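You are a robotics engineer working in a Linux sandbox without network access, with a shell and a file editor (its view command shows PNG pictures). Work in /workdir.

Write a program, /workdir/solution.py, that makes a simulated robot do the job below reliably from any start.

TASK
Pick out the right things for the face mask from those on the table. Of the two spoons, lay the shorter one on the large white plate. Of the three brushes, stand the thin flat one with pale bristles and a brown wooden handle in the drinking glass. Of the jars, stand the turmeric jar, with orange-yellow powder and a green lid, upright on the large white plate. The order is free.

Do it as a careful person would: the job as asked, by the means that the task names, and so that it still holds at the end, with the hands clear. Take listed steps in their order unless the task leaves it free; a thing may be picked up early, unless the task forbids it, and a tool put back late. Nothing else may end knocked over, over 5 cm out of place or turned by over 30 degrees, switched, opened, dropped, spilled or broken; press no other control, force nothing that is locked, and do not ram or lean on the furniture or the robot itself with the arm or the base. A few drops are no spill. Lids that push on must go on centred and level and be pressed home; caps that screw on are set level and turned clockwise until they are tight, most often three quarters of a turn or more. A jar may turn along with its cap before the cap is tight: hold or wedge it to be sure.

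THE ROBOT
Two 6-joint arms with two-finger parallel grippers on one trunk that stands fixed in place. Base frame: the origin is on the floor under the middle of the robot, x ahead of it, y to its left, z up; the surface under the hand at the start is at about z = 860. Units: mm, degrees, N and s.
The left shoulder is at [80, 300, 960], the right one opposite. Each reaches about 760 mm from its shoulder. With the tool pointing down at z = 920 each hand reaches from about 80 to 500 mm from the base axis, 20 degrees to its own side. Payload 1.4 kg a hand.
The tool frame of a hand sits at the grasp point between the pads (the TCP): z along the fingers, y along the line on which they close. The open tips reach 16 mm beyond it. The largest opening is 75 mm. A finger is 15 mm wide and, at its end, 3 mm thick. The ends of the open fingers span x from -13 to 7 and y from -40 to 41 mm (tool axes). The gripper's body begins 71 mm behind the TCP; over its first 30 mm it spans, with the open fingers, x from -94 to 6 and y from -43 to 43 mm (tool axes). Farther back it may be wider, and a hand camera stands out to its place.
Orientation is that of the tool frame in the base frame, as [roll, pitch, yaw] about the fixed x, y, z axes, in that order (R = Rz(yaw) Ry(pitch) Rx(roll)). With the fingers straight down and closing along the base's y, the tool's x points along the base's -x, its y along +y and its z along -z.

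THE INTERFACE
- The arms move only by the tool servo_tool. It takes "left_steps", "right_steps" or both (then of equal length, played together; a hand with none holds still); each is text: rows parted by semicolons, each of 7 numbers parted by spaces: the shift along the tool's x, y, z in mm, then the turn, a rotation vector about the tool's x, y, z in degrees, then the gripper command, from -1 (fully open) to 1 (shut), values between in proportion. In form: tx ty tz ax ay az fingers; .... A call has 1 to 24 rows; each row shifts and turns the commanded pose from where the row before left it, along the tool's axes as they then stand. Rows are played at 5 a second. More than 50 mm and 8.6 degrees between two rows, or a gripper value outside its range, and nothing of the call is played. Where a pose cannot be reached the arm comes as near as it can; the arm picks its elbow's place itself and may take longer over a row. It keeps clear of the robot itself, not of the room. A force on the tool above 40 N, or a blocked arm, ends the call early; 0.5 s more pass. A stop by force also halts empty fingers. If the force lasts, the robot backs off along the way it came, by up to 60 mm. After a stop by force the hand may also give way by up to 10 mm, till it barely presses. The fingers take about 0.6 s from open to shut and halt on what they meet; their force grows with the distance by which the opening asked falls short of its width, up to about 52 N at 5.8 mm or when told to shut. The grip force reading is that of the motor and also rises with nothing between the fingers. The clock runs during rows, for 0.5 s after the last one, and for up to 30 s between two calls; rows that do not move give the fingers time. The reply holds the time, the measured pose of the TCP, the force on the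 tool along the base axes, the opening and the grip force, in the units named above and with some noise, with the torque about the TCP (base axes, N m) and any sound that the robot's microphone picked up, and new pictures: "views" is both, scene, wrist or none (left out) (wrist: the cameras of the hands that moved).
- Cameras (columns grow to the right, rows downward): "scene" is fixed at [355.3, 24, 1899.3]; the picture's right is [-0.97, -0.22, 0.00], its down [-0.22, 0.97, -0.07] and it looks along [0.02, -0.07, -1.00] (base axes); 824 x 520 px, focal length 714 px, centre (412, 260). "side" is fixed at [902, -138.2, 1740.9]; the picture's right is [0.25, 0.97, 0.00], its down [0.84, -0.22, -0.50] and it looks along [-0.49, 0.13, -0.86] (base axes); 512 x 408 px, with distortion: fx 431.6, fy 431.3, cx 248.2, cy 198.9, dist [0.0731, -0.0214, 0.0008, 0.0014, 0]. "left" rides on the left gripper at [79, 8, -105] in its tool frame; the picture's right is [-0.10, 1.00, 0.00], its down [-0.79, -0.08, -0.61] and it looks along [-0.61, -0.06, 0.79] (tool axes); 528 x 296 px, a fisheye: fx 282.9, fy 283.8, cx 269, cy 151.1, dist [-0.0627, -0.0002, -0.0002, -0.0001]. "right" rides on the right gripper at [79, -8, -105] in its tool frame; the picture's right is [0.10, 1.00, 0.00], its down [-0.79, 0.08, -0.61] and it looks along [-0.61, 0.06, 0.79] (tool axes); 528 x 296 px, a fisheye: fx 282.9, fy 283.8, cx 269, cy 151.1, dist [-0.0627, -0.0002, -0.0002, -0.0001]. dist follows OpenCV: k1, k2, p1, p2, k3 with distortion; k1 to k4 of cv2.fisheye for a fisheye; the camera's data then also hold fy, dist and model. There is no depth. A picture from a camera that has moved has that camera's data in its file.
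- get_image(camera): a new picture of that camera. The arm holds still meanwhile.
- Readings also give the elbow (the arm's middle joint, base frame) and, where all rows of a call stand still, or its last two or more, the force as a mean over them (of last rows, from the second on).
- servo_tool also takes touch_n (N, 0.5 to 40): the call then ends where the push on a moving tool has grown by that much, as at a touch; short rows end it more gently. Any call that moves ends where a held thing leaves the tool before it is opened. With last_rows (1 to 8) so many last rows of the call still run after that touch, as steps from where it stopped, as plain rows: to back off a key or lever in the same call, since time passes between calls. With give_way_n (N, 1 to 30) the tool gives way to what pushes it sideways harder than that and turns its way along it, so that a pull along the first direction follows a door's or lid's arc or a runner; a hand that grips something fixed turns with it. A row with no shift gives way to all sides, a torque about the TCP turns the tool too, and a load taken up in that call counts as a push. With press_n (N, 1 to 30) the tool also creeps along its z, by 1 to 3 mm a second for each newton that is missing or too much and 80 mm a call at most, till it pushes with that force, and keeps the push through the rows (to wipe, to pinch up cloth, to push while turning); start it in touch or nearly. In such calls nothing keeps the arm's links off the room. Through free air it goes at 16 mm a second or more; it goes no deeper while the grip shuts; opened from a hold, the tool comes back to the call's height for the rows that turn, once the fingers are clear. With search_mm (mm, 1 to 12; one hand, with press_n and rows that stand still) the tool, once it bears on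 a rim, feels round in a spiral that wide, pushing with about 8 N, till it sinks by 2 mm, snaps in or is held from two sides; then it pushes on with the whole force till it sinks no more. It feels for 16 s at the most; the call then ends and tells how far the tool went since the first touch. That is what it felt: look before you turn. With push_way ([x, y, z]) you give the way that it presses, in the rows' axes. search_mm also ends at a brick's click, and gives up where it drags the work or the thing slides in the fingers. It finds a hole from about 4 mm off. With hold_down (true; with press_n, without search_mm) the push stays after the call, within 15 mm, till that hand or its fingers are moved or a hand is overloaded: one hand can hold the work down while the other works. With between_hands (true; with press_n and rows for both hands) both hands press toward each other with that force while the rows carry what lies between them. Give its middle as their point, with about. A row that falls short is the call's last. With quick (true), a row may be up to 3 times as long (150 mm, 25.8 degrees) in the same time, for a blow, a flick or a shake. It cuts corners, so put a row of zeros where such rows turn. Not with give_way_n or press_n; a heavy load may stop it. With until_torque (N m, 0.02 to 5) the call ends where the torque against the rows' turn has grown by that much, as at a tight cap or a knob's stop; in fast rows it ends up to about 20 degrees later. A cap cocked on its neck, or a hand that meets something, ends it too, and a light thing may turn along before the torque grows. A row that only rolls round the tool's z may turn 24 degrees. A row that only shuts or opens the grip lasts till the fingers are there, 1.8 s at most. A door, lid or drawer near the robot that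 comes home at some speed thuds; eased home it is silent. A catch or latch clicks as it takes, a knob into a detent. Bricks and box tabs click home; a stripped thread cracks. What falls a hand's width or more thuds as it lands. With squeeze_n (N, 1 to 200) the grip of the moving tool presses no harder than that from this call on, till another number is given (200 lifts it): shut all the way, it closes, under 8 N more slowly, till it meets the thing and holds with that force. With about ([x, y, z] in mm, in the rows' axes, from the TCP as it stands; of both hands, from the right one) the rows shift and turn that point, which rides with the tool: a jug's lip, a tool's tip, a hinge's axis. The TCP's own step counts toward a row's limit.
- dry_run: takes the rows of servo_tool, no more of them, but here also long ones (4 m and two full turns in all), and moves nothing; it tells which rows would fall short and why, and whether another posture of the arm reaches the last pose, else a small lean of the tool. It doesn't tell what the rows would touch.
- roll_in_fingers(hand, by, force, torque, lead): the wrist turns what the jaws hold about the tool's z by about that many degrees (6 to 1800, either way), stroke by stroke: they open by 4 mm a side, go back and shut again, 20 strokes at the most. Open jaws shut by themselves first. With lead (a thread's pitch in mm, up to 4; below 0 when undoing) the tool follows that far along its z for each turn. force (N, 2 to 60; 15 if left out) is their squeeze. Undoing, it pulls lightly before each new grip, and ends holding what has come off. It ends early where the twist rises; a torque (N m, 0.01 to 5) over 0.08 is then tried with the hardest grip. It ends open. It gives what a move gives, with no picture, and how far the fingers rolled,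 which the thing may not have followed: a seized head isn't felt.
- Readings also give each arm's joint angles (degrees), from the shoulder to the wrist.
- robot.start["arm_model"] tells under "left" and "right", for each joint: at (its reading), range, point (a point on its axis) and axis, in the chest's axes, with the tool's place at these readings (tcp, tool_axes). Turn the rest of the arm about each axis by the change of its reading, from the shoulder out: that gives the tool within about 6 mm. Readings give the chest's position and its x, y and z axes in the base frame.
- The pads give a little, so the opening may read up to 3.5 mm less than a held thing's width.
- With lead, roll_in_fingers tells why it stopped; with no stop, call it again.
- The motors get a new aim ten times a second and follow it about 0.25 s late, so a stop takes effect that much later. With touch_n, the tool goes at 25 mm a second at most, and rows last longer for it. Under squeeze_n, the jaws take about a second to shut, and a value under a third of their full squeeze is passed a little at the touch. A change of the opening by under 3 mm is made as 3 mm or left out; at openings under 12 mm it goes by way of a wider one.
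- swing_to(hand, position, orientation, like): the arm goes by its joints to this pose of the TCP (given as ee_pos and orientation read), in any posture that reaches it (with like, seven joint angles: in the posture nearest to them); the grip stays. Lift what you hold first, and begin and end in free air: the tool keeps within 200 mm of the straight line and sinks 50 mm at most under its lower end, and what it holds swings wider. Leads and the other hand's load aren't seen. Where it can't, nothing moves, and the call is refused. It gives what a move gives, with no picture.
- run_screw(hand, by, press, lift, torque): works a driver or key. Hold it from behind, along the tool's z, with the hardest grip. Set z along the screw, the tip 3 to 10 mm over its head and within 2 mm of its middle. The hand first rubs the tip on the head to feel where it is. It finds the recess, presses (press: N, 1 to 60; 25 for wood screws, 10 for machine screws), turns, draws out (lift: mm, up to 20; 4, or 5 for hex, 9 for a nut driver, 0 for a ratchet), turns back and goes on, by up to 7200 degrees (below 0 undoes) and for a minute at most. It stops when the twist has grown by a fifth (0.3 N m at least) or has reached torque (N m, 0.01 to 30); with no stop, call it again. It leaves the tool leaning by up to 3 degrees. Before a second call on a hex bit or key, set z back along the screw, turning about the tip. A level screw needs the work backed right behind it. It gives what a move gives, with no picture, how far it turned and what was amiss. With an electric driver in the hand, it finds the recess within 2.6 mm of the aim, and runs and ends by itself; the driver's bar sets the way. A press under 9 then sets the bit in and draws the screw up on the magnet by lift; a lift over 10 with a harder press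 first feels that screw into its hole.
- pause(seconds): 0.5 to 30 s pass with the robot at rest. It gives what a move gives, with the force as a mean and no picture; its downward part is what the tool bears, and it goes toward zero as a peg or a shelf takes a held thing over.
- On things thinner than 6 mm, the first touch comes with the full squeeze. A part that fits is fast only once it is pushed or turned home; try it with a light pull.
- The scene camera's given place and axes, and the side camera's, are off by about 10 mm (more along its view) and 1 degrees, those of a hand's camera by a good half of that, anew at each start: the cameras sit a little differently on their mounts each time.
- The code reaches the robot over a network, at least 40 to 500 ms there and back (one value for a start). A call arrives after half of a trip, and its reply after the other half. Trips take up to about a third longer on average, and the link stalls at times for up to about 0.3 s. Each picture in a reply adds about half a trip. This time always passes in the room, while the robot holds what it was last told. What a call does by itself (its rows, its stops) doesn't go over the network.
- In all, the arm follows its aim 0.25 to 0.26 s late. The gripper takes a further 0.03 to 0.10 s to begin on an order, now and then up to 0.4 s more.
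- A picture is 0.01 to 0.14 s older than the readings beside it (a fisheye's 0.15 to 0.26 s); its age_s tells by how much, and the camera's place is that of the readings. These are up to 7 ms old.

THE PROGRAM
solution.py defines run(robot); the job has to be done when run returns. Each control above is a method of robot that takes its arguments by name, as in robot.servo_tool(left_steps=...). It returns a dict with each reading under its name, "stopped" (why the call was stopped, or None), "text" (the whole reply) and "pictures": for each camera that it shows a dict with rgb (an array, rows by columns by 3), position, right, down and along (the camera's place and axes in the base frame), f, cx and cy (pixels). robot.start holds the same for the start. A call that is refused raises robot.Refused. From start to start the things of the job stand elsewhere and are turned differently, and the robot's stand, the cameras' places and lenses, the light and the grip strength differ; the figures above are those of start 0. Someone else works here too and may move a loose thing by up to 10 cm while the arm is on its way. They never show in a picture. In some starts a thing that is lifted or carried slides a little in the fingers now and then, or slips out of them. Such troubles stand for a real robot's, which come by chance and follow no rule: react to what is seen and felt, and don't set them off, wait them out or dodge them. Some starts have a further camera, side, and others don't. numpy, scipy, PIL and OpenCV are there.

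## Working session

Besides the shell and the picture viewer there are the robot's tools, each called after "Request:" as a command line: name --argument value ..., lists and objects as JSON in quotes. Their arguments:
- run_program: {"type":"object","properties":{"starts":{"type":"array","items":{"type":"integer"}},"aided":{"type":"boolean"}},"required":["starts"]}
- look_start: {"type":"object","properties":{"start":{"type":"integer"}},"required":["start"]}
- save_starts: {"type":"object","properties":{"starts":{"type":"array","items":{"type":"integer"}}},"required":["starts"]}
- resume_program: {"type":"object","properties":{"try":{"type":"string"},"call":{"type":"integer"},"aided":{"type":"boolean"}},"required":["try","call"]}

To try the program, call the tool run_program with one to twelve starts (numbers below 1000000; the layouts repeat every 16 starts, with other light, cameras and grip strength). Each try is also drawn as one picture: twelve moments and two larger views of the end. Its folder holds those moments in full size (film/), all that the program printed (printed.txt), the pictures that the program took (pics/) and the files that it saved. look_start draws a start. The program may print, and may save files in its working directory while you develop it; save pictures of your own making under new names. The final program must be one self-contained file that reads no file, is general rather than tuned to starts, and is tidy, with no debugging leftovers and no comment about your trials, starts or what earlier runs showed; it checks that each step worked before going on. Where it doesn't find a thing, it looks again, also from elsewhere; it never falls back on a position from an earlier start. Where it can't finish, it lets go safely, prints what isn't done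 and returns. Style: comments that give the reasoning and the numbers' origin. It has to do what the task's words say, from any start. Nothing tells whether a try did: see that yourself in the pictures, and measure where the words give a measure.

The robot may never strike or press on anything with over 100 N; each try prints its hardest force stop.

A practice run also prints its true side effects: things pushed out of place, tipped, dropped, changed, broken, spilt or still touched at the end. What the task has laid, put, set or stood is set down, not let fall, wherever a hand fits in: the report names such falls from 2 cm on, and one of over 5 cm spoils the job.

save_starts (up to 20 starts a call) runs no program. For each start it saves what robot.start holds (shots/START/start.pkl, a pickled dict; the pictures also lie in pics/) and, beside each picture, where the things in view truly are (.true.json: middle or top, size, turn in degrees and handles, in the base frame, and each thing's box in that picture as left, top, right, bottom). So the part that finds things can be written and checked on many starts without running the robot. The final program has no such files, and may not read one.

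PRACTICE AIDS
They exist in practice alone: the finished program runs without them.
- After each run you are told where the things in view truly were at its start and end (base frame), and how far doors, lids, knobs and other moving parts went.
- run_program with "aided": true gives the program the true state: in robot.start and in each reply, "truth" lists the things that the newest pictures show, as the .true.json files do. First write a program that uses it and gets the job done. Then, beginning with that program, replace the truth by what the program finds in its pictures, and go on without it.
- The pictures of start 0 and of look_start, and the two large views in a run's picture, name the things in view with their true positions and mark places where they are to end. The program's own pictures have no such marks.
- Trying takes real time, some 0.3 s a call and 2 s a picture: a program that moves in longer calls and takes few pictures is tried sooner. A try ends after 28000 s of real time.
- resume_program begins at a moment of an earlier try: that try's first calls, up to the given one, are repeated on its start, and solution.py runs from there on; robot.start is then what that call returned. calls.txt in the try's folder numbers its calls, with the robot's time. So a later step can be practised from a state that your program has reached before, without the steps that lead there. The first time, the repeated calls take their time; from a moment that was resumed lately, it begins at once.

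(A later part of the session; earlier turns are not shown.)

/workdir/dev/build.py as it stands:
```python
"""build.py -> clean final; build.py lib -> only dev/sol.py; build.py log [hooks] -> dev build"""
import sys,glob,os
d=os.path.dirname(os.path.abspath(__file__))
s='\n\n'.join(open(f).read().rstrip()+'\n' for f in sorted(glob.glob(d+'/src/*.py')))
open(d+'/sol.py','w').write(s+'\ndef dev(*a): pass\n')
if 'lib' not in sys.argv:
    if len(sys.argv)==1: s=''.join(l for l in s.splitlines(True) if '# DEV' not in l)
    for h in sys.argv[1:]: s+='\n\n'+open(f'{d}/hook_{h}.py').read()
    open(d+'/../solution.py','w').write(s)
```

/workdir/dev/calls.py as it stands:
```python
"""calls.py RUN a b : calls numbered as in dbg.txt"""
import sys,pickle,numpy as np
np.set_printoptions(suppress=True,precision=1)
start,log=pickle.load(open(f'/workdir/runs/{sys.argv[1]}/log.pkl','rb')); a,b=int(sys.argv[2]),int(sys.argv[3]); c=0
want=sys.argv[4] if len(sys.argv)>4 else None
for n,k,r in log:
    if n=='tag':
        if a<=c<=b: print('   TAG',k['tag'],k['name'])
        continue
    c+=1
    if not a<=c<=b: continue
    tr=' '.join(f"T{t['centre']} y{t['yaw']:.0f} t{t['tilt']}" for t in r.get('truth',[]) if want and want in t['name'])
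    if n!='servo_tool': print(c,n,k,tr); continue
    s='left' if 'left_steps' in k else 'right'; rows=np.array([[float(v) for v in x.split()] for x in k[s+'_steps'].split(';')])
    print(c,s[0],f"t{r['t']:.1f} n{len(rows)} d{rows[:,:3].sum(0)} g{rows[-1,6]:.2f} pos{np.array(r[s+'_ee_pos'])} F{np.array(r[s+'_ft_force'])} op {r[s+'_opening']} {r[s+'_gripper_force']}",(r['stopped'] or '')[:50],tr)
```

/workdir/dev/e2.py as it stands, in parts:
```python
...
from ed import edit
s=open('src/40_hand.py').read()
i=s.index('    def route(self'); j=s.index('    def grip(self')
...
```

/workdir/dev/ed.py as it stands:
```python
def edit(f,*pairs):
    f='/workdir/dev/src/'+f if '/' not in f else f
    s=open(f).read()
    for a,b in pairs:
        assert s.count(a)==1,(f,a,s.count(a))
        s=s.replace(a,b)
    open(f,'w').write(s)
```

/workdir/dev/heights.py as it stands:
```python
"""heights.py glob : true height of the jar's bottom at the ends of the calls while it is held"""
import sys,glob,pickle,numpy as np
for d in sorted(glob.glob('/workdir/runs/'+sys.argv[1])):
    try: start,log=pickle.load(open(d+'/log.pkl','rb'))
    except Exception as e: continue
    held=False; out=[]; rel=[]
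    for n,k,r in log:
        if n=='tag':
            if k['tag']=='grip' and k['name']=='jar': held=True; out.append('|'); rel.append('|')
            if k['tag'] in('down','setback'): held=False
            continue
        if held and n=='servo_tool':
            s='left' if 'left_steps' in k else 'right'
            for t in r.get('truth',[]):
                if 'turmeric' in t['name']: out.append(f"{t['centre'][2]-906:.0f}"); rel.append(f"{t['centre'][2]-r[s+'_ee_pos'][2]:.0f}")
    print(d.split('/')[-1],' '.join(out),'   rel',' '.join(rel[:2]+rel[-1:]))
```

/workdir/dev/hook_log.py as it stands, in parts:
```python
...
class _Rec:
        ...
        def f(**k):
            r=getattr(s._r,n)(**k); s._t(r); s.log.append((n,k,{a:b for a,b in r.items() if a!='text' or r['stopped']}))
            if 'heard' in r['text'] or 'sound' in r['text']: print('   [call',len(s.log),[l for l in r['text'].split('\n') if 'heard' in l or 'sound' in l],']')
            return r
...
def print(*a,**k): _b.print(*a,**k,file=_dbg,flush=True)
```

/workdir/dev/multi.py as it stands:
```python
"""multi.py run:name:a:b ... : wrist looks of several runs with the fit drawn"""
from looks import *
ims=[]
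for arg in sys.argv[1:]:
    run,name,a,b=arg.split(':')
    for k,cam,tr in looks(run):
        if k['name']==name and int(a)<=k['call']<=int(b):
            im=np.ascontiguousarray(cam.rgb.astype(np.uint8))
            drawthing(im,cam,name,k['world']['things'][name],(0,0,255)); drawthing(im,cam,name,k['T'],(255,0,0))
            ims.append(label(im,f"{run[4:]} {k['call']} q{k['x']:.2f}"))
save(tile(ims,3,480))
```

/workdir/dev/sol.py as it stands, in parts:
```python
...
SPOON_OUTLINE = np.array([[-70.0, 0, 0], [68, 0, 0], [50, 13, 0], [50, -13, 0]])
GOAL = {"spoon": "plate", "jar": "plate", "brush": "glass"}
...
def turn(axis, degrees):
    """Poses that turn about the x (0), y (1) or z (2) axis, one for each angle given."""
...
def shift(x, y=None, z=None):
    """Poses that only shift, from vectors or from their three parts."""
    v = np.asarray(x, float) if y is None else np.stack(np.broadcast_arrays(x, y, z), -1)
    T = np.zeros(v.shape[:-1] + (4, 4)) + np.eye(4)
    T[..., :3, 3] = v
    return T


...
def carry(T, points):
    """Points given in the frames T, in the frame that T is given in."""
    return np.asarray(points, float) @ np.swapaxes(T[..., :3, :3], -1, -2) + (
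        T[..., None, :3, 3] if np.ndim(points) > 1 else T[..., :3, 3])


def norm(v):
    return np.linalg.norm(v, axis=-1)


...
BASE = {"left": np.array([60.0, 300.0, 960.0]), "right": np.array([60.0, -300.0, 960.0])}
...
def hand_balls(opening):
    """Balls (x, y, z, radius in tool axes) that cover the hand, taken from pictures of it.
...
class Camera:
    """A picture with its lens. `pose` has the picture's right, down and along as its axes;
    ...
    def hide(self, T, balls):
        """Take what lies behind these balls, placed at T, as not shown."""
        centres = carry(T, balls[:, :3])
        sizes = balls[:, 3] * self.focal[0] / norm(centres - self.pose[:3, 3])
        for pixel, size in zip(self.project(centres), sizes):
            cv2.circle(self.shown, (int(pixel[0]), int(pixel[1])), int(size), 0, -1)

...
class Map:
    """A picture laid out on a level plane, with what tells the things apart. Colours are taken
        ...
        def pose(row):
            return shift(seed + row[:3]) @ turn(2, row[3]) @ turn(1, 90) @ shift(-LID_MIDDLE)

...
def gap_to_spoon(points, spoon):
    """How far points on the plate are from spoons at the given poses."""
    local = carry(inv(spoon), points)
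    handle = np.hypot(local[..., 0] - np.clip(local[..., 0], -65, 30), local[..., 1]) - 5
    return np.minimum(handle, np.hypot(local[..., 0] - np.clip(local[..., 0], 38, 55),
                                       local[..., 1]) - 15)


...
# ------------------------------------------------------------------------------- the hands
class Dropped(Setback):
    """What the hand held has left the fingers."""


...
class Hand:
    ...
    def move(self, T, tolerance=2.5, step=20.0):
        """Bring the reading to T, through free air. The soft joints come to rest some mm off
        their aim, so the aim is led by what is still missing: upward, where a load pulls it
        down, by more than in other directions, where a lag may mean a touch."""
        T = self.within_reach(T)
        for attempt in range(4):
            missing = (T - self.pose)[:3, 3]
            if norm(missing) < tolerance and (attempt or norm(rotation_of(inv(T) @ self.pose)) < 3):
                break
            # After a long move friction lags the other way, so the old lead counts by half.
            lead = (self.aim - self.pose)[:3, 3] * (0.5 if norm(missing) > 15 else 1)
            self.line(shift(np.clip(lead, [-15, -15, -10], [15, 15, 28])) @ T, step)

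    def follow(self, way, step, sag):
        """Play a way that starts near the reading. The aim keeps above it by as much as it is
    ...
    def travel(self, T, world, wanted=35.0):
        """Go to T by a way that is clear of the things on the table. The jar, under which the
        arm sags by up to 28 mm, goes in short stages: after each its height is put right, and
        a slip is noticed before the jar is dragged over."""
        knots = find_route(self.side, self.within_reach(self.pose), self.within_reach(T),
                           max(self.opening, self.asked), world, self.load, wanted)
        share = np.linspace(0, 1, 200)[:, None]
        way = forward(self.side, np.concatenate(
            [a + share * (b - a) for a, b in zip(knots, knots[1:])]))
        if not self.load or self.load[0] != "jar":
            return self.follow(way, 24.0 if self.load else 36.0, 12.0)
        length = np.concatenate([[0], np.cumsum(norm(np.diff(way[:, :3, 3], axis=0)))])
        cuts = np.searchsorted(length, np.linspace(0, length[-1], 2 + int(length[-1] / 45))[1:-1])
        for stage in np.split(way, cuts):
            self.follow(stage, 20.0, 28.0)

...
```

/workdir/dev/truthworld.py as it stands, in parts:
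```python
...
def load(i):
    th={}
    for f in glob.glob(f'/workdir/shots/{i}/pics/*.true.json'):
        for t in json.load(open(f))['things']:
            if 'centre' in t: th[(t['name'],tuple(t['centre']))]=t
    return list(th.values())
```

Request:
run_program --starts '[20,31,32,33,34,35,36,37,38,39,40,41]' --aided true

```text
start 20: the program ran to its end; ended at 261 s after 148 calls; force stops 0; side effects: none; picture: runs/019_start20/film.png
truly, at the start (base frame, mm): mask brush middle [458.0, -227.0, 864.0], turned 129.0 degrees; tumbler middle [621.0, -109.0, 906.0], turned 6.0 degrees; turmeric jar middle [445.0, -41.0, 906.0], turned -167.0 degrees; plate middle [654.0, 83.0, 871.0], turned 81.0 degrees; teaspoon middle [418.0, 194.0, 867.0], turned -86.0 degrees; makeup brush middle [620.0, -350.0, 876.0], turned 0.0 degrees; lid middle [445.0, -41.0, 949.0], turned -167.0 degrees; small glass bowl middle [740.0, 300.0, 884.0], turned -90.0 degrees; tea strainer middle [730.0, 500.0, 884.0], turned 75.0 degrees; green clay jar middle [800.0, -200.0, 906.0], turned -90.0 degrees; lid middle [800.0, -200.0, 949.0], turned -90.0 degrees; kitchen scale tare button middle [690.0, -609.0, 879.0], slid to -0.0 (shut 0.0, open 2.0)
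truly, at the end (base frame, mm): mask brush middle [632.0, -92.0, 937.0], turned 55.0 degrees; tumbler middle [621.0, -109.0, 906.0], turned 6.0 degrees; turmeric jar middle [620.0, 95.0, 912.0], turned -150.0 degrees; plate middle [654.0, 83.0, 871.0], turned 81.0 degrees; teaspoon middle [682.0, 70.0, 873.0], turned 60.0 degrees
truly, parts that move: kitchen scale tare button slides from 0 (shut) to 2 (open) mm: -0 at the start, -0 to -0 on the way, -0 at the end

start 31: the program ran to its end; ended at 281 s after 150 calls; force stops 0; side effects: none; picture: runs/019_start31/film.png
truly, at the start (base frame, mm): mask brush middle [508.0, -208.0, 864.0], turned 175.0 degrees; tumbler middle [689.0, -102.0, 906.0], turned 147.0 degrees; turmeric jar middle [432.0, 11.0, 906.0], turned -120.0 degrees; plate middle [709.0, 130.0, 871.0], turned 40.0 degrees; teaspoon middle [479.0, 308.0, 867.0], turned 82.0 degrees; makeup brush middle [620.0, -300.0, 876.0], turned 0.0 degrees; lid middle [432.0, 11.0, 949.0], turned -120.0 degrees; small glass bowl middle [740.0, 350.0, 884.0], turned -90.0 degrees; kitchen scale tare button middle [690.0, -559.0, 879.0], slid to -0.0 (shut 0.0, open 2.0); green clay jar middle [800.0, -150.0, 906.0], turned -90.0 degrees; kitchen scale middle [780.0, -510.0, 869.0], turned -94.0 degrees; tea strainer middle [730.0, 550.0, 884.0], turned 75.0 degrees; lid middle [800.0, -150.0, 949.0], turned -90.0 degrees
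truly, at the end (base frame, mm): mask brush middle [675.0, -117.0, 938.0], turned -119.0 degrees; tumbler middle [689.0, -102.0, 906.0], turned 147.0 degrees; turmeric jar middle [675.0, 149.0, 912.0], turned -90.0 degrees; plate middle [709.0, 130.0, 871.0], turned 40.0 degrees; teaspoon middle [724.0, 113.0, 873.0], turned 48.0 degrees
truly, parts that move: kitchen scale tare button slides from 0 (shut) to 2 (open) mm: -0 at the start, -0 to -0 on the way, -0 at the end

start 32: the program ran to its end; ended at 204 s after 115 calls; force stops 0; side effects: none; picture: runs/019_start32/film.png
truly, at the start (base frame, mm): mask brush middle [340.0, -202.0, 864.0], turned -86.0 degrees; tumbler middle [549.0, -157.0, 906.0], turned 27.0 degrees; turmeric jar middle [421.0, -173.0, 906.0], turned 81.0 degrees; plate middle [611.0, 80.0, 871.0], turned -56.0 degrees; teaspoon middle [353.0, 154.0, 867.0], turned 149.0 degrees; lid middle [421.0, -173.0, 949.0], turned 81.0 degrees; makeup brush middle [520.0, -350.0, 876.0], turned 0.0 degrees; small glass bowl middle [640.0, 300.0, 884.0], turned -90.0 degrees; green clay jar middle [700.0, -200.0, 906.0], turned -90.0 degrees; lid middle [700.0, -200.0, 949.0], turned -90.0 degrees; tea strainer middle [630.0, 500.0, 884.0], turned 75.0 degrees; kitchen scale tare button middle [590.0, -609.0, 879.0], slid to -0.0 (shut 0.0, open 2.0); makeup brush middle [740.0, -380.0, 876.0], turned 0.0 degrees; kitchen scale middle [680.0, -560.0, 869.0], turned -94.0 degrees; large glass bowl middle [800.0, 335.0, 895.0], turned -90.0 degrees; sponge middle [630.0, 670.0, 876.0]
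truly, at the end (base frame, mm): mask brush middle [563.0, -142.0, 938.0], turned 45.0 degrees; tumbler middle [549.0, -157.0, 906.0], turned 27.0 degrees; turmeric jar middle [571.0, 79.0, 912.0], turned 121.0 degrees; plate middle [611.0, 80.0, 871.0], turned -56.0 degrees; teaspoon middle [638.0, 71.0, 873.0], turned -98.0 degrees; makeup brush middle [520.0, -350.0, 876.0], turned 0.0 degrees; kitchen scale tare button middle [590.0, -609.0, 879.0], slid to -0.0 (shut 0.0, open 2.0); tea strainer middle [630.0, 500.0, 884.0], turned 75.0 degrees; sponge middle [630.0, 670.0, 876.0]
truly, parts that move: kitchen scale tare button slides from 0 (shut) to 2 (open) mm: -0 at the start, -0 to -0 on the way, -0 at the end

start 33: the program ran to its end; ended at 291 s after 164 calls; force stops 0; side effects: none; picture: runs/019_start33/film.png
truly, at the start (base frame, mm): mask brush middle [491.0, -67.0, 864.0], turned 178.0 degrees; tumbler middle [581.0, 17.0, 906.0], turned 58.0 degrees; turmeric jar middle [450.0, 63.0, 906.0], turned -117.0 degrees; plate middle [743.0, 246.0, 871.0], turned -103.0 degrees; teaspoon middle [441.0, 211.0, 867.0], turned -40.0 degrees; lid middle [450.0, 63.0, 949.0], turned -117.0 degrees; makeup brush middle [620.0, -200.0, 876.0], turned 0.0 degrees; kitchen scale tare button middle [690.0, -459.0, 879.0], slid to -0.0 (shut 0.0, open 2.0); small glass bowl middle [740.0, 450.0, 884.0], turned -90.0 degrees; kitchen scale middle [780.0, -410.0, 869.0], turned -94.0 degrees
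truly, at the end (base frame, mm): mask brush middle [593.0, 33.0, 938.0], turned 51.0 degrees; tumbler middle [581.0, 17.0, 906.0], turned 58.0 degrees; turmeric jar middle [702.0, 256.0, 912.0], turned -59.0 degrees; plate middle [743.0, 246.0, 871.0], turned -103.0 degrees; teaspoon middle [757.0, 222.0, 873.0], turned 50.0 degrees
truly, parts that move: kitchen scale tare button slides from 0 (shut) to 2 (open) mm: -0 at the start, -0 to -0 on the way, -0 at the end

start 34: the program ran to its end; ended at 249 s after 153 calls; force stops 0; side effects: none; picture: runs/019_start34/film.png
truly, at the start (base frame, mm): mask brush middle [495.0, -198.0, 864.0], turned 150.0 degrees; tumbler middle [658.0, -217.0, 906.0], turned 84.0 degrees; turmeric jar middle [419.0, -41.0, 906.0], turned 173.0 degrees; plate middle [669.0, 58.0, 871.0], turned 134.0 degrees; teaspoon middle [435.0, 230.0, 867.0], turned -82.0 degrees; makeup brush middle [620.0, -300.0, 876.0], turned 0.0 degrees; lid middle [419.0, -41.0, 949.0], turned 173.0 degrees; small glass bowl middle [740.0, 350.0, 884.0], turned -90.0 degrees; kitchen scale tare button middle [690.0, -559.0, 879.0], slid to -0.0 (shut 0.0, open 2.0); green clay jar middle [800.0, -150.0, 906.0], turned -90.0 degrees; kitchen scale middle [780.0, -510.0, 869.0], turned -94.0 degrees; lid middle [800.0, -150.0, 949.0], turned -90.0 degrees; tea strainer middle [730.0, 550.0, 884.0], turned 75.0 degrees
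truly, at the end (base frame, mm): mask brush middle [678.0, -223.0, 937.0], turned -14.0 degrees; tumbler middle [658.0, -217.0, 906.0], turned 84.0 degrees; turmeric jar middle [635.0, 68.0, 912.0], turned -178.0 degrees; plate middle [669.0, 58.0, 871.0], turned 134.0 degrees; teaspoon middle [697.0, 15.0, 873.0], turned 36.0 degrees
truly, parts that move: kitchen scale tare button slides from 0 (shut) to 2 (open) mm: -0 at the start, -0 to -0 on the way, -0 at the end

start 35: the program ran to its end; ended at 274 s after 166 calls; force stops 0; side effects: none; picture: runs/019_start35/film.png
truly, at the start (base frame, mm): mask brush middle [517.0, -275.0, 864.0], turned -172.0 degrees; tumbler middle [619.0, -178.0, 906.0], turned -117.0 degrees; turmeric jar middle [463.0, -180.0, 906.0], turned -169.0 degrees; plate middle [688.0, 103.0, 871.0], turned 5.0 degrees; teaspoon middle [473.0, 76.0, 867.0], turned 111.0 degrees; small glass bowl middle [740.0, 300.0, 884.0], turned -90.0 degrees; kitchen scale tare button middle [690.0, -609.0, 879.0], slid to -0.0 (shut 0.0, open 2.0); makeup brush middle [620.0, -350.0, 876.0], turned 0.0 degrees; lid middle [463.0, -180.0, 949.0], turned -169.0 degrees; tea strainer middle [730.0, 500.0, 884.0], turned 75.0 degrees
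truly, at the end (base frame, mm): mask brush middle [619.0, -199.0, 937.0], turned -89.0 degrees; tumbler middle [619.0, -178.0, 906.0], turned -116.0 degrees; turmeric jar middle [660.0, 150.0, 912.0], turned -149.0 degrees; plate middle [688.0, 103.0, 871.0], turned 5.0 degrees; teaspoon middle [705.0, 84.0, 873.0], turned -147.0 degrees; makeup brush middle [620.0, -350.0, 876.0], turned 0.0 degrees
truly, parts that move: kitchen scale tare button slides from 0 (shut) to 2 (open) mm: -0 at the start, -0 to -0 on the way, -0 at the end

start 36: the program ran to its end; ended at 209 s after 121 calls; force stops 0; side effects: none; picture: runs/019_start36/film.png
truly, at the start (base frame, mm): mask brush middle [458.0, -227.0, 864.0], turned 129.0 degrees; tumbler middle [621.0, -109.0, 906.0], turned 6.0 degrees; turmeric jar middle [445.0, -41.0, 906.0], turned -167.0 degrees; plate middle [654.0, 83.0, 871.0], turned 81.0 degrees; teaspoon middle [418.0, 194.0, 867.0], turned -86.0 degrees; makeup brush middle [620.0, -350.0, 876.0], turned 0.0 degrees; lid middle [445.0, -41.0, 949.0], turned -167.0 degrees; small glass bowl middle [740.0, 300.0, 884.0], turned -90.0 degrees; tea strainer middle [730.0, 500.0, 884.0], turned 75.0 degrees; green clay jar middle [800.0, -200.0, 906.0], turned -90.0 degrees; lid middle [800.0, -200.0, 949.0], turned -90.0 degrees; kitchen scale tare button middle [690.0, -609.0, 879.0], slid to -0.0 (shut 0.0, open 2.0)
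truly, at the end (base frame, mm): mask brush middle [638.0, -98.0, 937.0], turned 26.0 degrees; tumbler middle [621.0, -109.0, 906.0], turned 6.0 degrees; turmeric jar middle [612.0, 88.0, 912.0], turned -138.0 degrees; plate middle [654.0, 83.0, 871.0], turned 81.0 degrees; teaspoon middle [680.0, 74.0, 873.0], turned 80.0 degrees
truly, parts that move: kitchen scale tare button slides from 0 (shut) to 2 (open) mm: -0 at the start, -0 to -0 on the way, -0 at the end

start 37: the program ran to its end; ended at 312 s after 163 calls; force stops 0; side effects: none; picture: runs/019_start37/film.png
truly, at the start (base frame, mm): mask brush middle [409.0, -109.0, 864.0], turned 6.0 degrees; tumbler middle [509.0, -3.0, 906.0], turned -59.0 degrees; turmeric jar middle [374.0, -32.0, 906.0], turned 3.0 degrees; plate middle [584.0, 181.0, 871.0], turned 87.0 degrees; teaspoon middle [428.0, 289.0, 867.0], turned 99.0 degrees; makeup brush middle [520.0, -200.0, 876.0], turned 0.0 degrees; kitchen scale tare button middle [590.0, -459.0, 879.0], slid to -0.0 (shut 0.0, open 2.0); lid middle [374.0, -32.0, 949.0], turned 3.0 degrees; kitchen scale middle [680.0, -410.0, 869.0], turned -94.0 degrees; small glass bowl middle [640.0, 450.0, 884.0], turned -90.0 degrees; makeup brush middle [740.0, -230.0, 876.0], turned 0.0 degrees; green clay jar middle [700.0, -50.0, 906.0], turned -90.0 degrees; lid middle [700.0, -50.0, 949.0], turned -90.0 degrees
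truly, at the end (base frame, mm): mask brush middle [519.0, -21.0, 937.0], turned -60.0 degrees; tumbler middle [509.0, -3.0, 906.0], turned -59.0 degrees; turmeric jar middle [626.0, 178.0, 912.0], turned 43.0 degrees; plate middle [584.0, 181.0, 871.0], turned 87.0 degrees; teaspoon middle [567.0, 194.0, 873.0], turned -107.0 degrees; kitchen scale tare button middle [590.0, -459.0, 879.0], slid to -0.0 (shut 0.0, open 2.0); small glass bowl middle [640.0, 450.0, 884.0], turned -90.0 degrees; tea strainer middle [630.0, 650.0, 884.0], turned 75.0 degrees; makeup brush middle [520.0, -200.0, 876.0], turned 0.0 degrees
truly, parts that move: kitchen scale tare button slides from 0 (shut) to 2 (open) mm: -0 at the start, -0 to -0 on the way, -0 at the end

start 38: the program ran to its end; ended at 175 s after 115 calls; force stops 0; side effects: none; picture: runs/019_start38/film.png
truly, at the start (base frame, mm): mask brush middle [383.0, -338.0, 864.0], turned -15.0 degrees; tumbler middle [427.0, -116.0, 906.0], turned -166.0 degrees; turmeric jar middle [386.0, -248.0, 906.0], turned -7.0 degrees; plate middle [612.0, -13.0, 871.0], turned 6.0 degrees; teaspoon middle [449.0, 163.0, 867.0], turned -13.0 degrees; makeup brush middle [520.0, -400.0, 876.0], turned 0.0 degrees; lid middle [386.0, -248.0, 949.0], turned -7.0 degrees; green clay jar middle [700.0, -250.0, 906.0], turned -90.0 degrees; lid middle [700.0, -250.0, 949.0], turned -90.0 degrees; small glass bowl middle [640.0, 250.0, 884.0], turned -90.0 degrees; tea strainer middle [630.0, 450.0, 884.0], turned 75.0 degrees; makeup brush middle [740.0, -430.0, 876.0], turned 0.0 degrees; spoon middle [740.0, -30.0, 869.0], turned -90.0 degrees; cucumber half middle [850.0, -244.0, 879.0], turned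 -90.0 degrees; kitchen scale middle [680.0, -610.0, 869.0], turned -94.0 degrees; kitchen scale tare button middle [590.0, -659.0, 879.0], slid to -0.0 (shut 0.0, open 2.0)
truly, at the end (base frame, mm): mask brush middle [443.0, -103.0, 938.0], turned 32.0 degrees; tumbler middle [427.0, -116.0, 906.0], turned -166.0 degrees; turmeric jar middle [576.0, -20.0, 912.0], turned -56.0 degrees; plate middle [612.0, -13.0, 871.0], turned 6.0 degrees; teaspoon middle [643.0, -31.0, 873.0], turned 61.0 degrees; makeup brush middle [520.0, -400.0, 876.0], turned 0.0 degrees; kitchen scale tare button middle [590.0, -659.0, 879.0], slid to -0.0 (shut 0.0, open 2.0); tea strainer middle [630.0, 450.0, 884.0], turned 75.0 degrees
truly, parts that move: kitchen scale tare button slides from 0 (shut) to 2 (open) mm: -0 at the start, -0 to -0 on the way, -0 at the end

start 39: the program ran to its end; ended at 340 s after 185 calls; force stops 0; side effects: none; picture: runs/019_start39/film.png
truly, at the start (base frame, mm): mask brush middle [612.0, -102.0, 864.0], turned -32.0 degrees; tumbler middle [590.0, 10.0, 906.0], turned -90.0 degrees; turmeric jar middle [444.0, 89.0, 906.0], turned 92.0 degrees; plate middle [667.0, 189.0, 871.0], turned -175.0 degrees; teaspoon middle [416.0, 329.0, 867.0], turned -63.0 degrees; makeup brush middle [570.0, -200.0, 876.0], turned 0.0 degrees; lid middle [444.0, 89.0, 949.0], turned 92.0 degrees; kitchen scale tare button middle [640.0, -459.0, 879.0], slid to -0.0 (shut 0.0, open 2.0); kitchen scale middle [730.0, -410.0, 869.0], turned -94.0 degrees; small glass bowl middle [690.0, 450.0, 884.0], turned -90.0 degrees; makeup brush middle [790.0, -230.0, 876.0], turned 0.0 degrees; green clay jar middle [750.0, -50.0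, 906.0], turned -90.0 degrees; lid middle [750.0, -50.0, 949.0], turned -90.0 degrees
truly, at the end (base frame, mm): mask brush middle [599.0, -9.0, 937.0], turned -62.0 degrees; tumbler middle [590.0, 10.0, 906.0], turned -90.0 degrees; turmeric jar middle [640.0, 200.0, 912.0], turned 82.0 degrees; plate middle [667.0, 189.0, 871.0], turned -175.0 degrees; teaspoon middle [711.0, 188.0, 873.0], turned -95.0 degrees; kitchen scale tare button middle [640.0, -459.0, 879.0], slid to -0.0 (shut 0.0, open 2.0)
truly, parts that move: kitchen scale tare button slides from 0 (shut) to 2 (open) mm: -0 at the start, -0 to -0 on the way, -0 at the end

start 40: the program ran to its end; ended at 270 s after 178 calls; force stops 0; side effects: none; picture: runs/019_start40/film.png
truly, at the start (base frame, mm): mask brush middle [511.0, -111.0, 864.0], turned 79.0 degrees; tumbler middle [684.0, -123.0, 906.0], turned 75.0 degrees; turmeric jar middle [482.0, 54.0, 906.0], turned 152.0 degrees; plate middle [676.0, 151.0, 871.0], turned -9.0 degrees; teaspoon middle [455.0, 251.0, 867.0], turned 93.0 degrees; makeup brush middle [620.0, -250.0, 876.0], turned 0.0 degrees; lid middle [482.0, 54.0, 949.0], turned 152.0 degrees; kitchen scale tare button middle [690.0, -509.0, 879.0], slid to -0.0 (shut 0.0, open 2.0); small glass bowl middle [740.0, 400.0, 884.0], turned -90.0 degrees; kitchen scale middle [780.0, -460.0, 869.0], turned -94.0 degrees
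truly, at the end (base frame, mm): mask brush middle [689.0, -103.0, 938.0], turned 68.0 degrees; tumbler middle [684.0, -123.0, 906.0], turned 75.0 degrees; turmeric jar middle [638.0, 153.0, 912.0], turned 172.0 degrees; plate middle [676.0, 151.0, 871.0], turned -9.0 degrees; teaspoon middle [703.0, 145.0, 873.0], turned -99.0 degrees
truly, parts that move: kitchen scale tare button slides from 0 (shut) to 2 (open) mm: -0 at the start, -0 to -0 on the way, -0 at the end

start 41: the program ran to its end; ended at 247 s after 137 calls; force stops 0; side effects: none; picture: runs/019_start41/film.png
truly, at the start (base frame, mm): mask brush middle [449.0, -232.0, 864.0], turned -83.0 degrees; tumbler middle [669.0, -104.0, 906.0], turned -34.0 degrees; turmeric jar middle [514.0, -84.0, 906.0], turned 157.0 degrees; plate middle [720.0, 99.0, 871.0], turned -13.0 degrees; teaspoon middle [462.0, 135.0, 867.0], turned -61.0 degrees; lid middle [514.0, -84.0, 949.0], turned 157.0 degrees; makeup brush middle [620.0, -300.0, 876.0], turned 0.0 degrees; small glass bowl middle [740.0, 350.0, 884.0], turned -90.0 degrees; kitchen scale tare button middle [690.0, -559.0, 879.0], slid to -0.0 (shut 0.0, open 2.0); green clay jar middle [800.0, -150.0, 906.0], turned -90.0 degrees; lid middle [800.0, -150.0, 949.0], turned -90.0 degrees; kitchen scale middle [780.0, -510.0, 869.0], turned -94.0 degrees; tea strainer middle [730.0, 550.0, 884.0], turned 75.0 degrees
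truly, at the end (base frame, mm): mask brush middle [688.0, -97.0, 937.0], turned 15.0 degrees; tumbler middle [669.0, -104.0, 906.0], turned -33.0 degrees; turmeric jar middle [678.0, 143.0, 913.0], turned 177.0 degrees; plate middle [720.0, 99.0, 871.0], turned -13.0 degrees; teaspoon middle [728.0, 94.0, 873.0], turned 28.0 degrees
truly, parts that move: kitchen scale tare button slides from 0 (shut) to 2 (open) mm: -0 at the start, -0 to -0 on the way, -0 at the end
```

```bash
cd /workdir/dev; cat > verdict.py <<'E'
"""verdict.py glob : margins at the end, from the truth (aided runs), and events"""
from sol import *; import pickle,sys,glob,re
for d in sorted(glob.glob('/workdir/runs/'+sys.argv[1])):
    start,log=pickle.load(open(d+'/log.pkl','rb')); tr={}
    for r in [start]+[e[2] for e in log]:
        for t in r.get('truth',[]):
            if 'centre' in t: tr[t['name']]=t
    s=d.split('/')[-1]
    if tr:
        P,J,S,B,G=[np.array(tr[n]['centre'],float) for n in('plate','turmeric jar','teaspoon','mask brush','tumbler')]
        T=shift(S)@turn(2,tr['teaspoon']['yaw'])
        s+=f" jar r{norm((J-P)[:2]):.0f} t{tr['turmeric jar']['tilt']} spoon r{norm((carry(T,SPOON_OUTLINE)-P)[:,:2]).max():.0f} z{S[2]:.0f} t{tr['teaspoon']['tilt']} gap{gap_to_spoon(J[None],T)[0]-31:.0f} brush r{norm((B-G)[:2]):.0f} z{B[2]:.0f}"
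    print(s)
    for l in open(d+'/dbg.txt'):
        if re.search(r'setback|trouble|slid|NONE|Not done|\[call',l): print('     ',l.rstrip()[:150])
E
python3 verdict.py '019_*'; python3 heights.py '019_*' | cut -c1-110
```

```text
019_start20 jar r36 t0 spoon r77 z873 t18 gap30 brush r20 z937
       24 t46 setback spoon stopped in row 6 (left hand): the held thing left the tool; the commanded pose is now the measured one at [491.8 163.3 956.2] op
019_start31 jar r39 t0 spoon r76 z873 t0 gap25 brush r21 z938
019_start32 jar r40 t0 spoon r78 z873 t0 gap31 brush r21 z938
019_start33 jar r42 t0 spoon r84 z873 t18 gap28 brush r20 z938
        9 t21 setback spoon the spoon is not where it was at [426.7 211.  910.7] op 38.0
019_start34 jar r35 t0 spoon r89 z873 t13 gap43 brush r21 z937
019_start35 jar r55 t0 spoon r78 z873 t0 gap42 brush r21 z937
        9 t20 setback spoon the spoon is not where it was at [454.7  85.1 910.9] op 38.1
019_start36 jar r42 t0 spoon r79 z873 t18 gap32 brush r20 z937
019_start37 jar r42 t0 spoon r80 z873 t13 gap25 brush r21 z937
019_start38 jar r37 t0 spoon r79 z873 t18 gap28 brush r21 z938
019_start39 jar r29 t0 spoon r85 z873 t13 gap36 brush r21 z937
       23 t45 setback spoon stopped in row 6 (left hand): the held thing left the tool; the commanded pose is now the measured one at [410.4 330.5 899.1] op
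019_start40 jar r38 t0 spoon r75 z873 t13 gap29 brush r21 z938
        9 t19 setback spoon the spoon is not where it was at [439.5 257.7 917.1] op 38.0
019_start41 jar r61 t0 spoon r73 z873 t13 gap31 brush r20 z937
       92 t168 setback brush the brush is not where it was at [ 442.  -241.2  917.7] op 31.6
019_start20 | 12 29 38 41 41 44 45 45 46 25 20 14 8 8 10 7 7 7 7 7    rel | 9 10
019_start31 | 11 25 38 46 40 37 39 39 37 37 18 8 8 7 9 7 7 7 7    rel | -6 -6
019_start32 | 2 22 45 39 24 40 40 42 41 45 47 42 23 17 13 10 8 7 7 7 7 7    rel | -6 -1
019_start33 | 11 22 35 43 37 36 38 39 37 42 39 39 19 8 7 7 7 7 7 7 7 7    rel | -13 -12
019_start34 | 8 20 39 35 41 35 36 35 35 34 8 7 7 7 7 7 7 7    rel | -9 -10
019_start35 | 2 30 32 29 31 37 41 44 42 51 47 46 43 26 14 11 9 10 8 7 7 7 7 8    rel | 3 7
019_start36 | 9 27 37 32 43 54 48 46 46 29 24 15 11 9 9 7 7 7 7 7 7    rel | 6 8
019_start37 | 15 30 40 37 39 42 37 37 39 41 38 35 33 17 10 7 7 7 7 7 7    rel | -4 -3
019_start38 | 21 31 51 58 66 69 70 69 70 57 31 36 17 11 9 9 8 8 8 8    rel | -7 -9
019_start39 | 21 31 37 38 37 36 38 40 38 39 18 13 8 8 8 7 7 7 7    rel | 1 1
019_start40 | 11 29 37 41 41 42 44 43 44 25 19 14 9 8 8 7 7 7 7 7    rel | 3 4
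019_start41 | 3 17 17 19 39 43 47 54 53 49 51 53 31 19 17 12 10 12 8 7 7 7 7 7 7 7    rel | 1 4
```

```bash
cd /workdir/dev; grep -n "jar" ../runs/019_start41/dbg.txt | grep -v note | cut -c1-160; python3 calls.py 019_start41 52 70 turm | cut -c1-170
```

```text
22: 45 t83 plan jar left cost 0.25 lean 54 direct
23: 47 t90 locate jar q1.21 [521.  -78.3 844. ] y0 d[ 11.1 -10.  -16. ] TRUE [514. -84. 906.] y157 t0
24: 50 t95 locate jar q1.21 [520.  -84.1 848.4] y0 d[-1.1 -5.8  4.4] TRUE [514. -84. 906.] y157 t0
25: 53 t100 locate jar q1.22 [518.9 -85.1 850.7] y0 d[-1.1 -1.   2.3] TRUE [514. -84. 906.] y157 t0
26: 53 t100 off jar [ 0.8  1.6 -2.5]
27: 53 t100 offset jar [ 8. -3. -0.]
28: 54 t104 grip jar 60.5 F50.3 offset [3.5 5.4]
30: 81 t145 down jar True rest [681.1 143.3 866. ] y20 miss [  3.   -0.3 -10.8] op 60.5 TRUE [677. 143. 913.] y177 t2
52 l t100.4 n3 d[ 0.9 -2.3  1.5] g-1.00 pos[519.7 -83.4 904.1] F[-3.3  3.8  0. ] op 74.7 0.0  T[514.0, -84.0, 906.0] y157 t0
53 get_image {'camera': 'left'} T[514.0, -84.0, 906.0] y157 t0
   TAG locate jar
   TAG off jar
   TAG offset jar
54 l t104.3 n7 d[0. 0. 0.] g1.00 pos[519.7 -83.6 904.2] F[-1.4  1.9  1.2] op 60.5 50.3  T[514.0, -84.0, 907.0] y158 t0
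   TAG grip jar
55 l t106.4 n6 d[-24.2  -6.6 -29.2] g1.00 pos[501.5 -77.9 908.2] F[ 3.  -2.5 -3.9] op 60.5 50.3  T[495.0, -79.0, 909.0] y158 t4
56 l t108.2 n4 d[-15.7   0.3  -6.2] g1.00 pos[503.5 -79.5 922.3] F[-0.4  0.8 -4.5] op 60.5 49.9  T[497.0, -81.0, 923.0] y157 t5
57 l t109.6 n3 d[-1.3  0.1 -0.1] g1.00 pos[503.4 -79.5 922.9] F[ 0.7  0.6 -4.7] op 60.5 50.0  T[497.0, -81.0, 923.0] y157 t5
58 l t111.1 n3 d[-0.5  0.1  0.2] g1.00 pos[503.8 -80.3 924.2] F[-0.6  1.  -4.5] op 60.5 49.9  T[497.0, -82.0, 925.0] y157 t4
59 l t113.2 n5 d[-4.7 39.5 -7.6] g1.00 pos[524.1 -50.6 943.8] F[-9.7  5.3 -5.3] op 60.5 49.8  T[516.0, -54.0, 945.0] y160 t7
60 l t114.9 n4 d[-3.5 38.8  4.9] g1.00 pos[551.5 -20.9 947.1] F[-7.   4.2 -3.5] op 60.5 50.1  T[544.0, -24.0, 949.0] y163 t6
61 l t116.8 n5 d[-6.9 39.4  0.9] g1.00 pos[577.7   7.7 950.9] F[-7.3  3.6 -3.8] op 60.5 49.6  T[570.0, 5.0, 953.0] y166 t6
62 l t118.6 n5 d[-6.8 40.2  0.2] g1.00 pos[601.8  39.3 957.5] F[-4.   1.4 -2.1] op 60.5 49.9  T[594.0, 37.0, 960.0] y169 t5
63 l t120.5 n5 d[-0.8 40.4  3.6] g1.00 pos[623.   72.7 956. ] F[-6.8  1.4 -3.2] op 60.5 50.2  T[615.0, 71.0, 959.0] y172 t5
64 l t122.4 n5 d[-0.6 40.8  2.8] g1.00 pos[639.8 108.8 952.1] F[-11.7   3.2  -4.6] op 60.5 49.6  T[633.0, 109.0, 955.0] y175 t5
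65 l t124.3 n5 d[-2.2 40.7  0.6] g1.00 pos[658.4 145.9 953.5] F[-6.6  1.3 -3. ] op 60.5 49.8  T[651.0, 145.0, 957.0] y178 t4
66 l t125.8 n3 d[-6.2  1.2  8.5] g1.00 pos[670.2 143.  955.9] F[-8.4  1.5 -4.1] op 60.5 50.1  T[662.0, 142.0, 959.0] y178 t3
67 get_image {'camera': 'scene'} T[662.0, 142.0, 959.0] y178 t3
   TAG goal plate
68 l t128.4 n5 d[19.8  3.  19.2] g1.00 pos[674.8 143.9 933.4] F[-5.1  1.1 -1.3] op 60.5 49.7  T[667.0, 143.0, 937.0] y178 t3
69 l t129.7 n2 d[1.4 0.6 4. ] g1.00 pos[674.6 144.1 922.2] F[-6.4  0.6 -2.6] op 60.5 50.2  T[667.0, 144.0, 925.0] y178 t4
70 l t131.0 n2 d[1.4 0.5 4.1] g1.00 pos[675.6 144.3 919.6] F[-8.   1.5 -3.1] op 60.5 50.1  T[668.0, 144.0, 923.0] y178 t4
```

```bash
cd /workdir/dev; cat > e6.py <<'E'
from ed import edit
edit('40_hand.py',
('[15, 15, 28])) @ T, step)','[15, 15, SAG])) @ T, step)'),
('self.follow(stage, 20.0, 28.0)','self.follow(stage, 20.0, SAG)'),
('''The jar, under which the
        arm sags by up to 28 mm, goes in short stages: after each its height is put right, and
        a slip is noticed before the jar is dragged over."""''','''The jar, under which the
        arm sags the most, goes in short stages: after each its height is put right, and a slip
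        is noticed before the jar is dragged over."""'''),
('''class Dropped(Setback):''','''SAG = 42.0      # the most that the hand rests below its aim: at full stretch, lifting the jar


class Dropped(Setback):'''))
E
python3 e6.py; python3 build.py lib; cat > goals.py <<'E'
"""goals.py glob: true and false ring scores in the pictures taken above the goal"""
import os; os.environ['OMP_NUM_THREADS']=os.environ['OPENBLAS_NUM_THREADS']='1'
from sol import *; import pickle,sys,glob,sol
from multiprocessing import Pool
def one(d):
    start,log=pickle.load(open(d+'/log.pkl','rb')); out=[]; pose={}; op={}
    for n,k,r in log:
        for s in BASE:
            if s+'_ee_pos' in r:
                T=shift(r[s+'_ee_pos']); T[:3,:3]=Rotation.from_euler('xyz',r[s+'_orientation'],degrees=True).as_matrix(); pose[s]=T; op[s]=r[s+'_opening']
        if n=='get_image' and k['camera']=='scene': pic=r['pictures']['scene']
        if n=='tag' and k['tag']=='grip': held=k['name']; side=k['side']
        if n=='tag' and k['tag']=='goal':
            c=Camera(pic); c.pose=shift(k['offset'])@c.pose
            for s in BASE:
                if not(held=='brush' and s==side): c.hide(pose[s],hand_balls(op[s])+[0,0,0,18])
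            M=Map(c,(200,-620),(900,620),1.5); fits=[]; old=sol.climb
            def cl(*a): r=old(*a); fits.append(r); return r
            sol.climb=cl; (find_plate if k['name']=='plate' else find_glass)(M); sol.climb=old
            G=k['world']['things'][k['name']][:2,3]; D=[(norm(f[0][:2]-G),f[1]) for f in fits]
            out.append((d.split('/')[-1],k['call'],k['name'],held,max([q for e,q in D if e<15],default=0),max([q for e,q in D if 15<=e<140],default=0),max([q for e,q in D if e>=140],default=0)))
    return out
if __name__=='__main__':
    R=sum(Pool(2).map(one,sorted(glob.glob('/workdir/runs/'+sys.argv[1])),1),[])
    for held in GOAL:
        A=np.array([r[4:] for r in R if r[3]==held]); print(held,len(A),'true',np.percentile(A[:,0],[0,10,25,50]).round(2),'false near',np.percentile(A[:,1],[50,90,97,100]).round(2),'far',np.percentile(A[:,2],[50,90,100]).round(2))
    for r in R:
        if r[5]>0.25 or r[4]<0.25: print(r[:4],np.round(r[4:],2))
E
python3 goals.py '01[379]_*'
```

```text
spoon 34 true [0.   0.39 0.51 0.55] false near [0.   0.   0.   0.23] far [0.31 0.34 0.36]
jar 33 true [0.37 0.54 0.59 0.63] false near [0.   0.21 0.24 0.27] far [0.3  0.34 0.37]
brush 51 true [0.65 0.73 0.79 0.84] false near [0.28 0.35 0.37 0.38] far [0.31 0.4  0.56]
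('013_start12', 136, 'glass', 'brush') [0.86 0.34 0.55]
('013_start13', 145, 'glass', 'brush') [0.65 0.31 0.26]
('013_start14', 100, 'glass', 'brush') [0.84 0.31 0.31]
('013_start16', 112, 'glass', 'brush') [0.84 0.29 0.34]
('013_start17', 149, 'glass', 'brush') [0.91 0.31 0.31]
('013_start19', 188, 'glass', 'brush') [0.83 0.32 0.33]
('013_start23', 160, 'glass', 'brush') [0.81 0.35 0.31]
('017_start18', 95, 'glass', 'brush') [0.65 0.33 0.46]
('017_start18', 160, 'glass', 'brush') [0.78 0.27 0.43]
('017_start20', 135, 'glass', 'brush') [0.71 0.32 0.27]
('017_start21', 182, 'glass', 'brush') [0.67 0.37 0.23]
('017_start22', 120, 'glass', 'brush') [0.9  0.28 0.  ]
('017_start24', 100, 'glass', 'brush') [1.   0.3  0.34]
('017_start25', 127, 'glass', 'brush') [0.8  0.29 0.  ]
('017_start26', 99, 'glass', 'brush') [0.82 0.29 0.56]
('017_start27', 110, 'glass', 'brush') [0.87 0.27 0.27]
('017_start28', 99, 'glass', 'brush') [0.82 0.35 0.29]
('017_start29', 138, 'glass', 'brush') [0.78 0.38 0.  ]
('017_start30', 106, 'glass', 'brush') [0.81 0.38 0.23]
('017_start7', 33, 'plate', 'spoon') [0.   0.   0.33]
('017_start7', 142, 'glass', 'brush') [0.84 0.25 0.38]
('019_start20', 128, 'glass', 'brush') [0.74 0.31 0.31]
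('019_start31', 128, 'glass', 'brush') [0.88 0.31 0.31]
('019_start32', 98, 'glass', 'brush') [0.81 0.32 0.49]
('019_start33', 147, 'glass', 'brush') [0.79 0.28 0.3 ]
('019_start34', 130, 'glass', 'brush') [0.81 0.32 0.29]
('019_start35', 146, 'glass', 'brush') [0.75 0.35 0.  ]
('019_start36', 105, 'glass', 'brush') [0.73 0.31 0.36]
('019_start37', 116, 'glass', 'brush') [1.   0.27 0.31]
('019_start37', 147, 'glass', 'brush') [0.78 0.3  0.24]
('019_start38', 100, 'glass', 'brush') [0.76 0.31 0.  ]
('019_start39', 167, 'glass', 'brush') [0.86 0.31 0.29]
('019_start40', 159, 'glass', 'brush') [0.76 0.28 0.33]
('019_start41', 67, 'plate', 'jar') [0.61 0.27 0.29]
```

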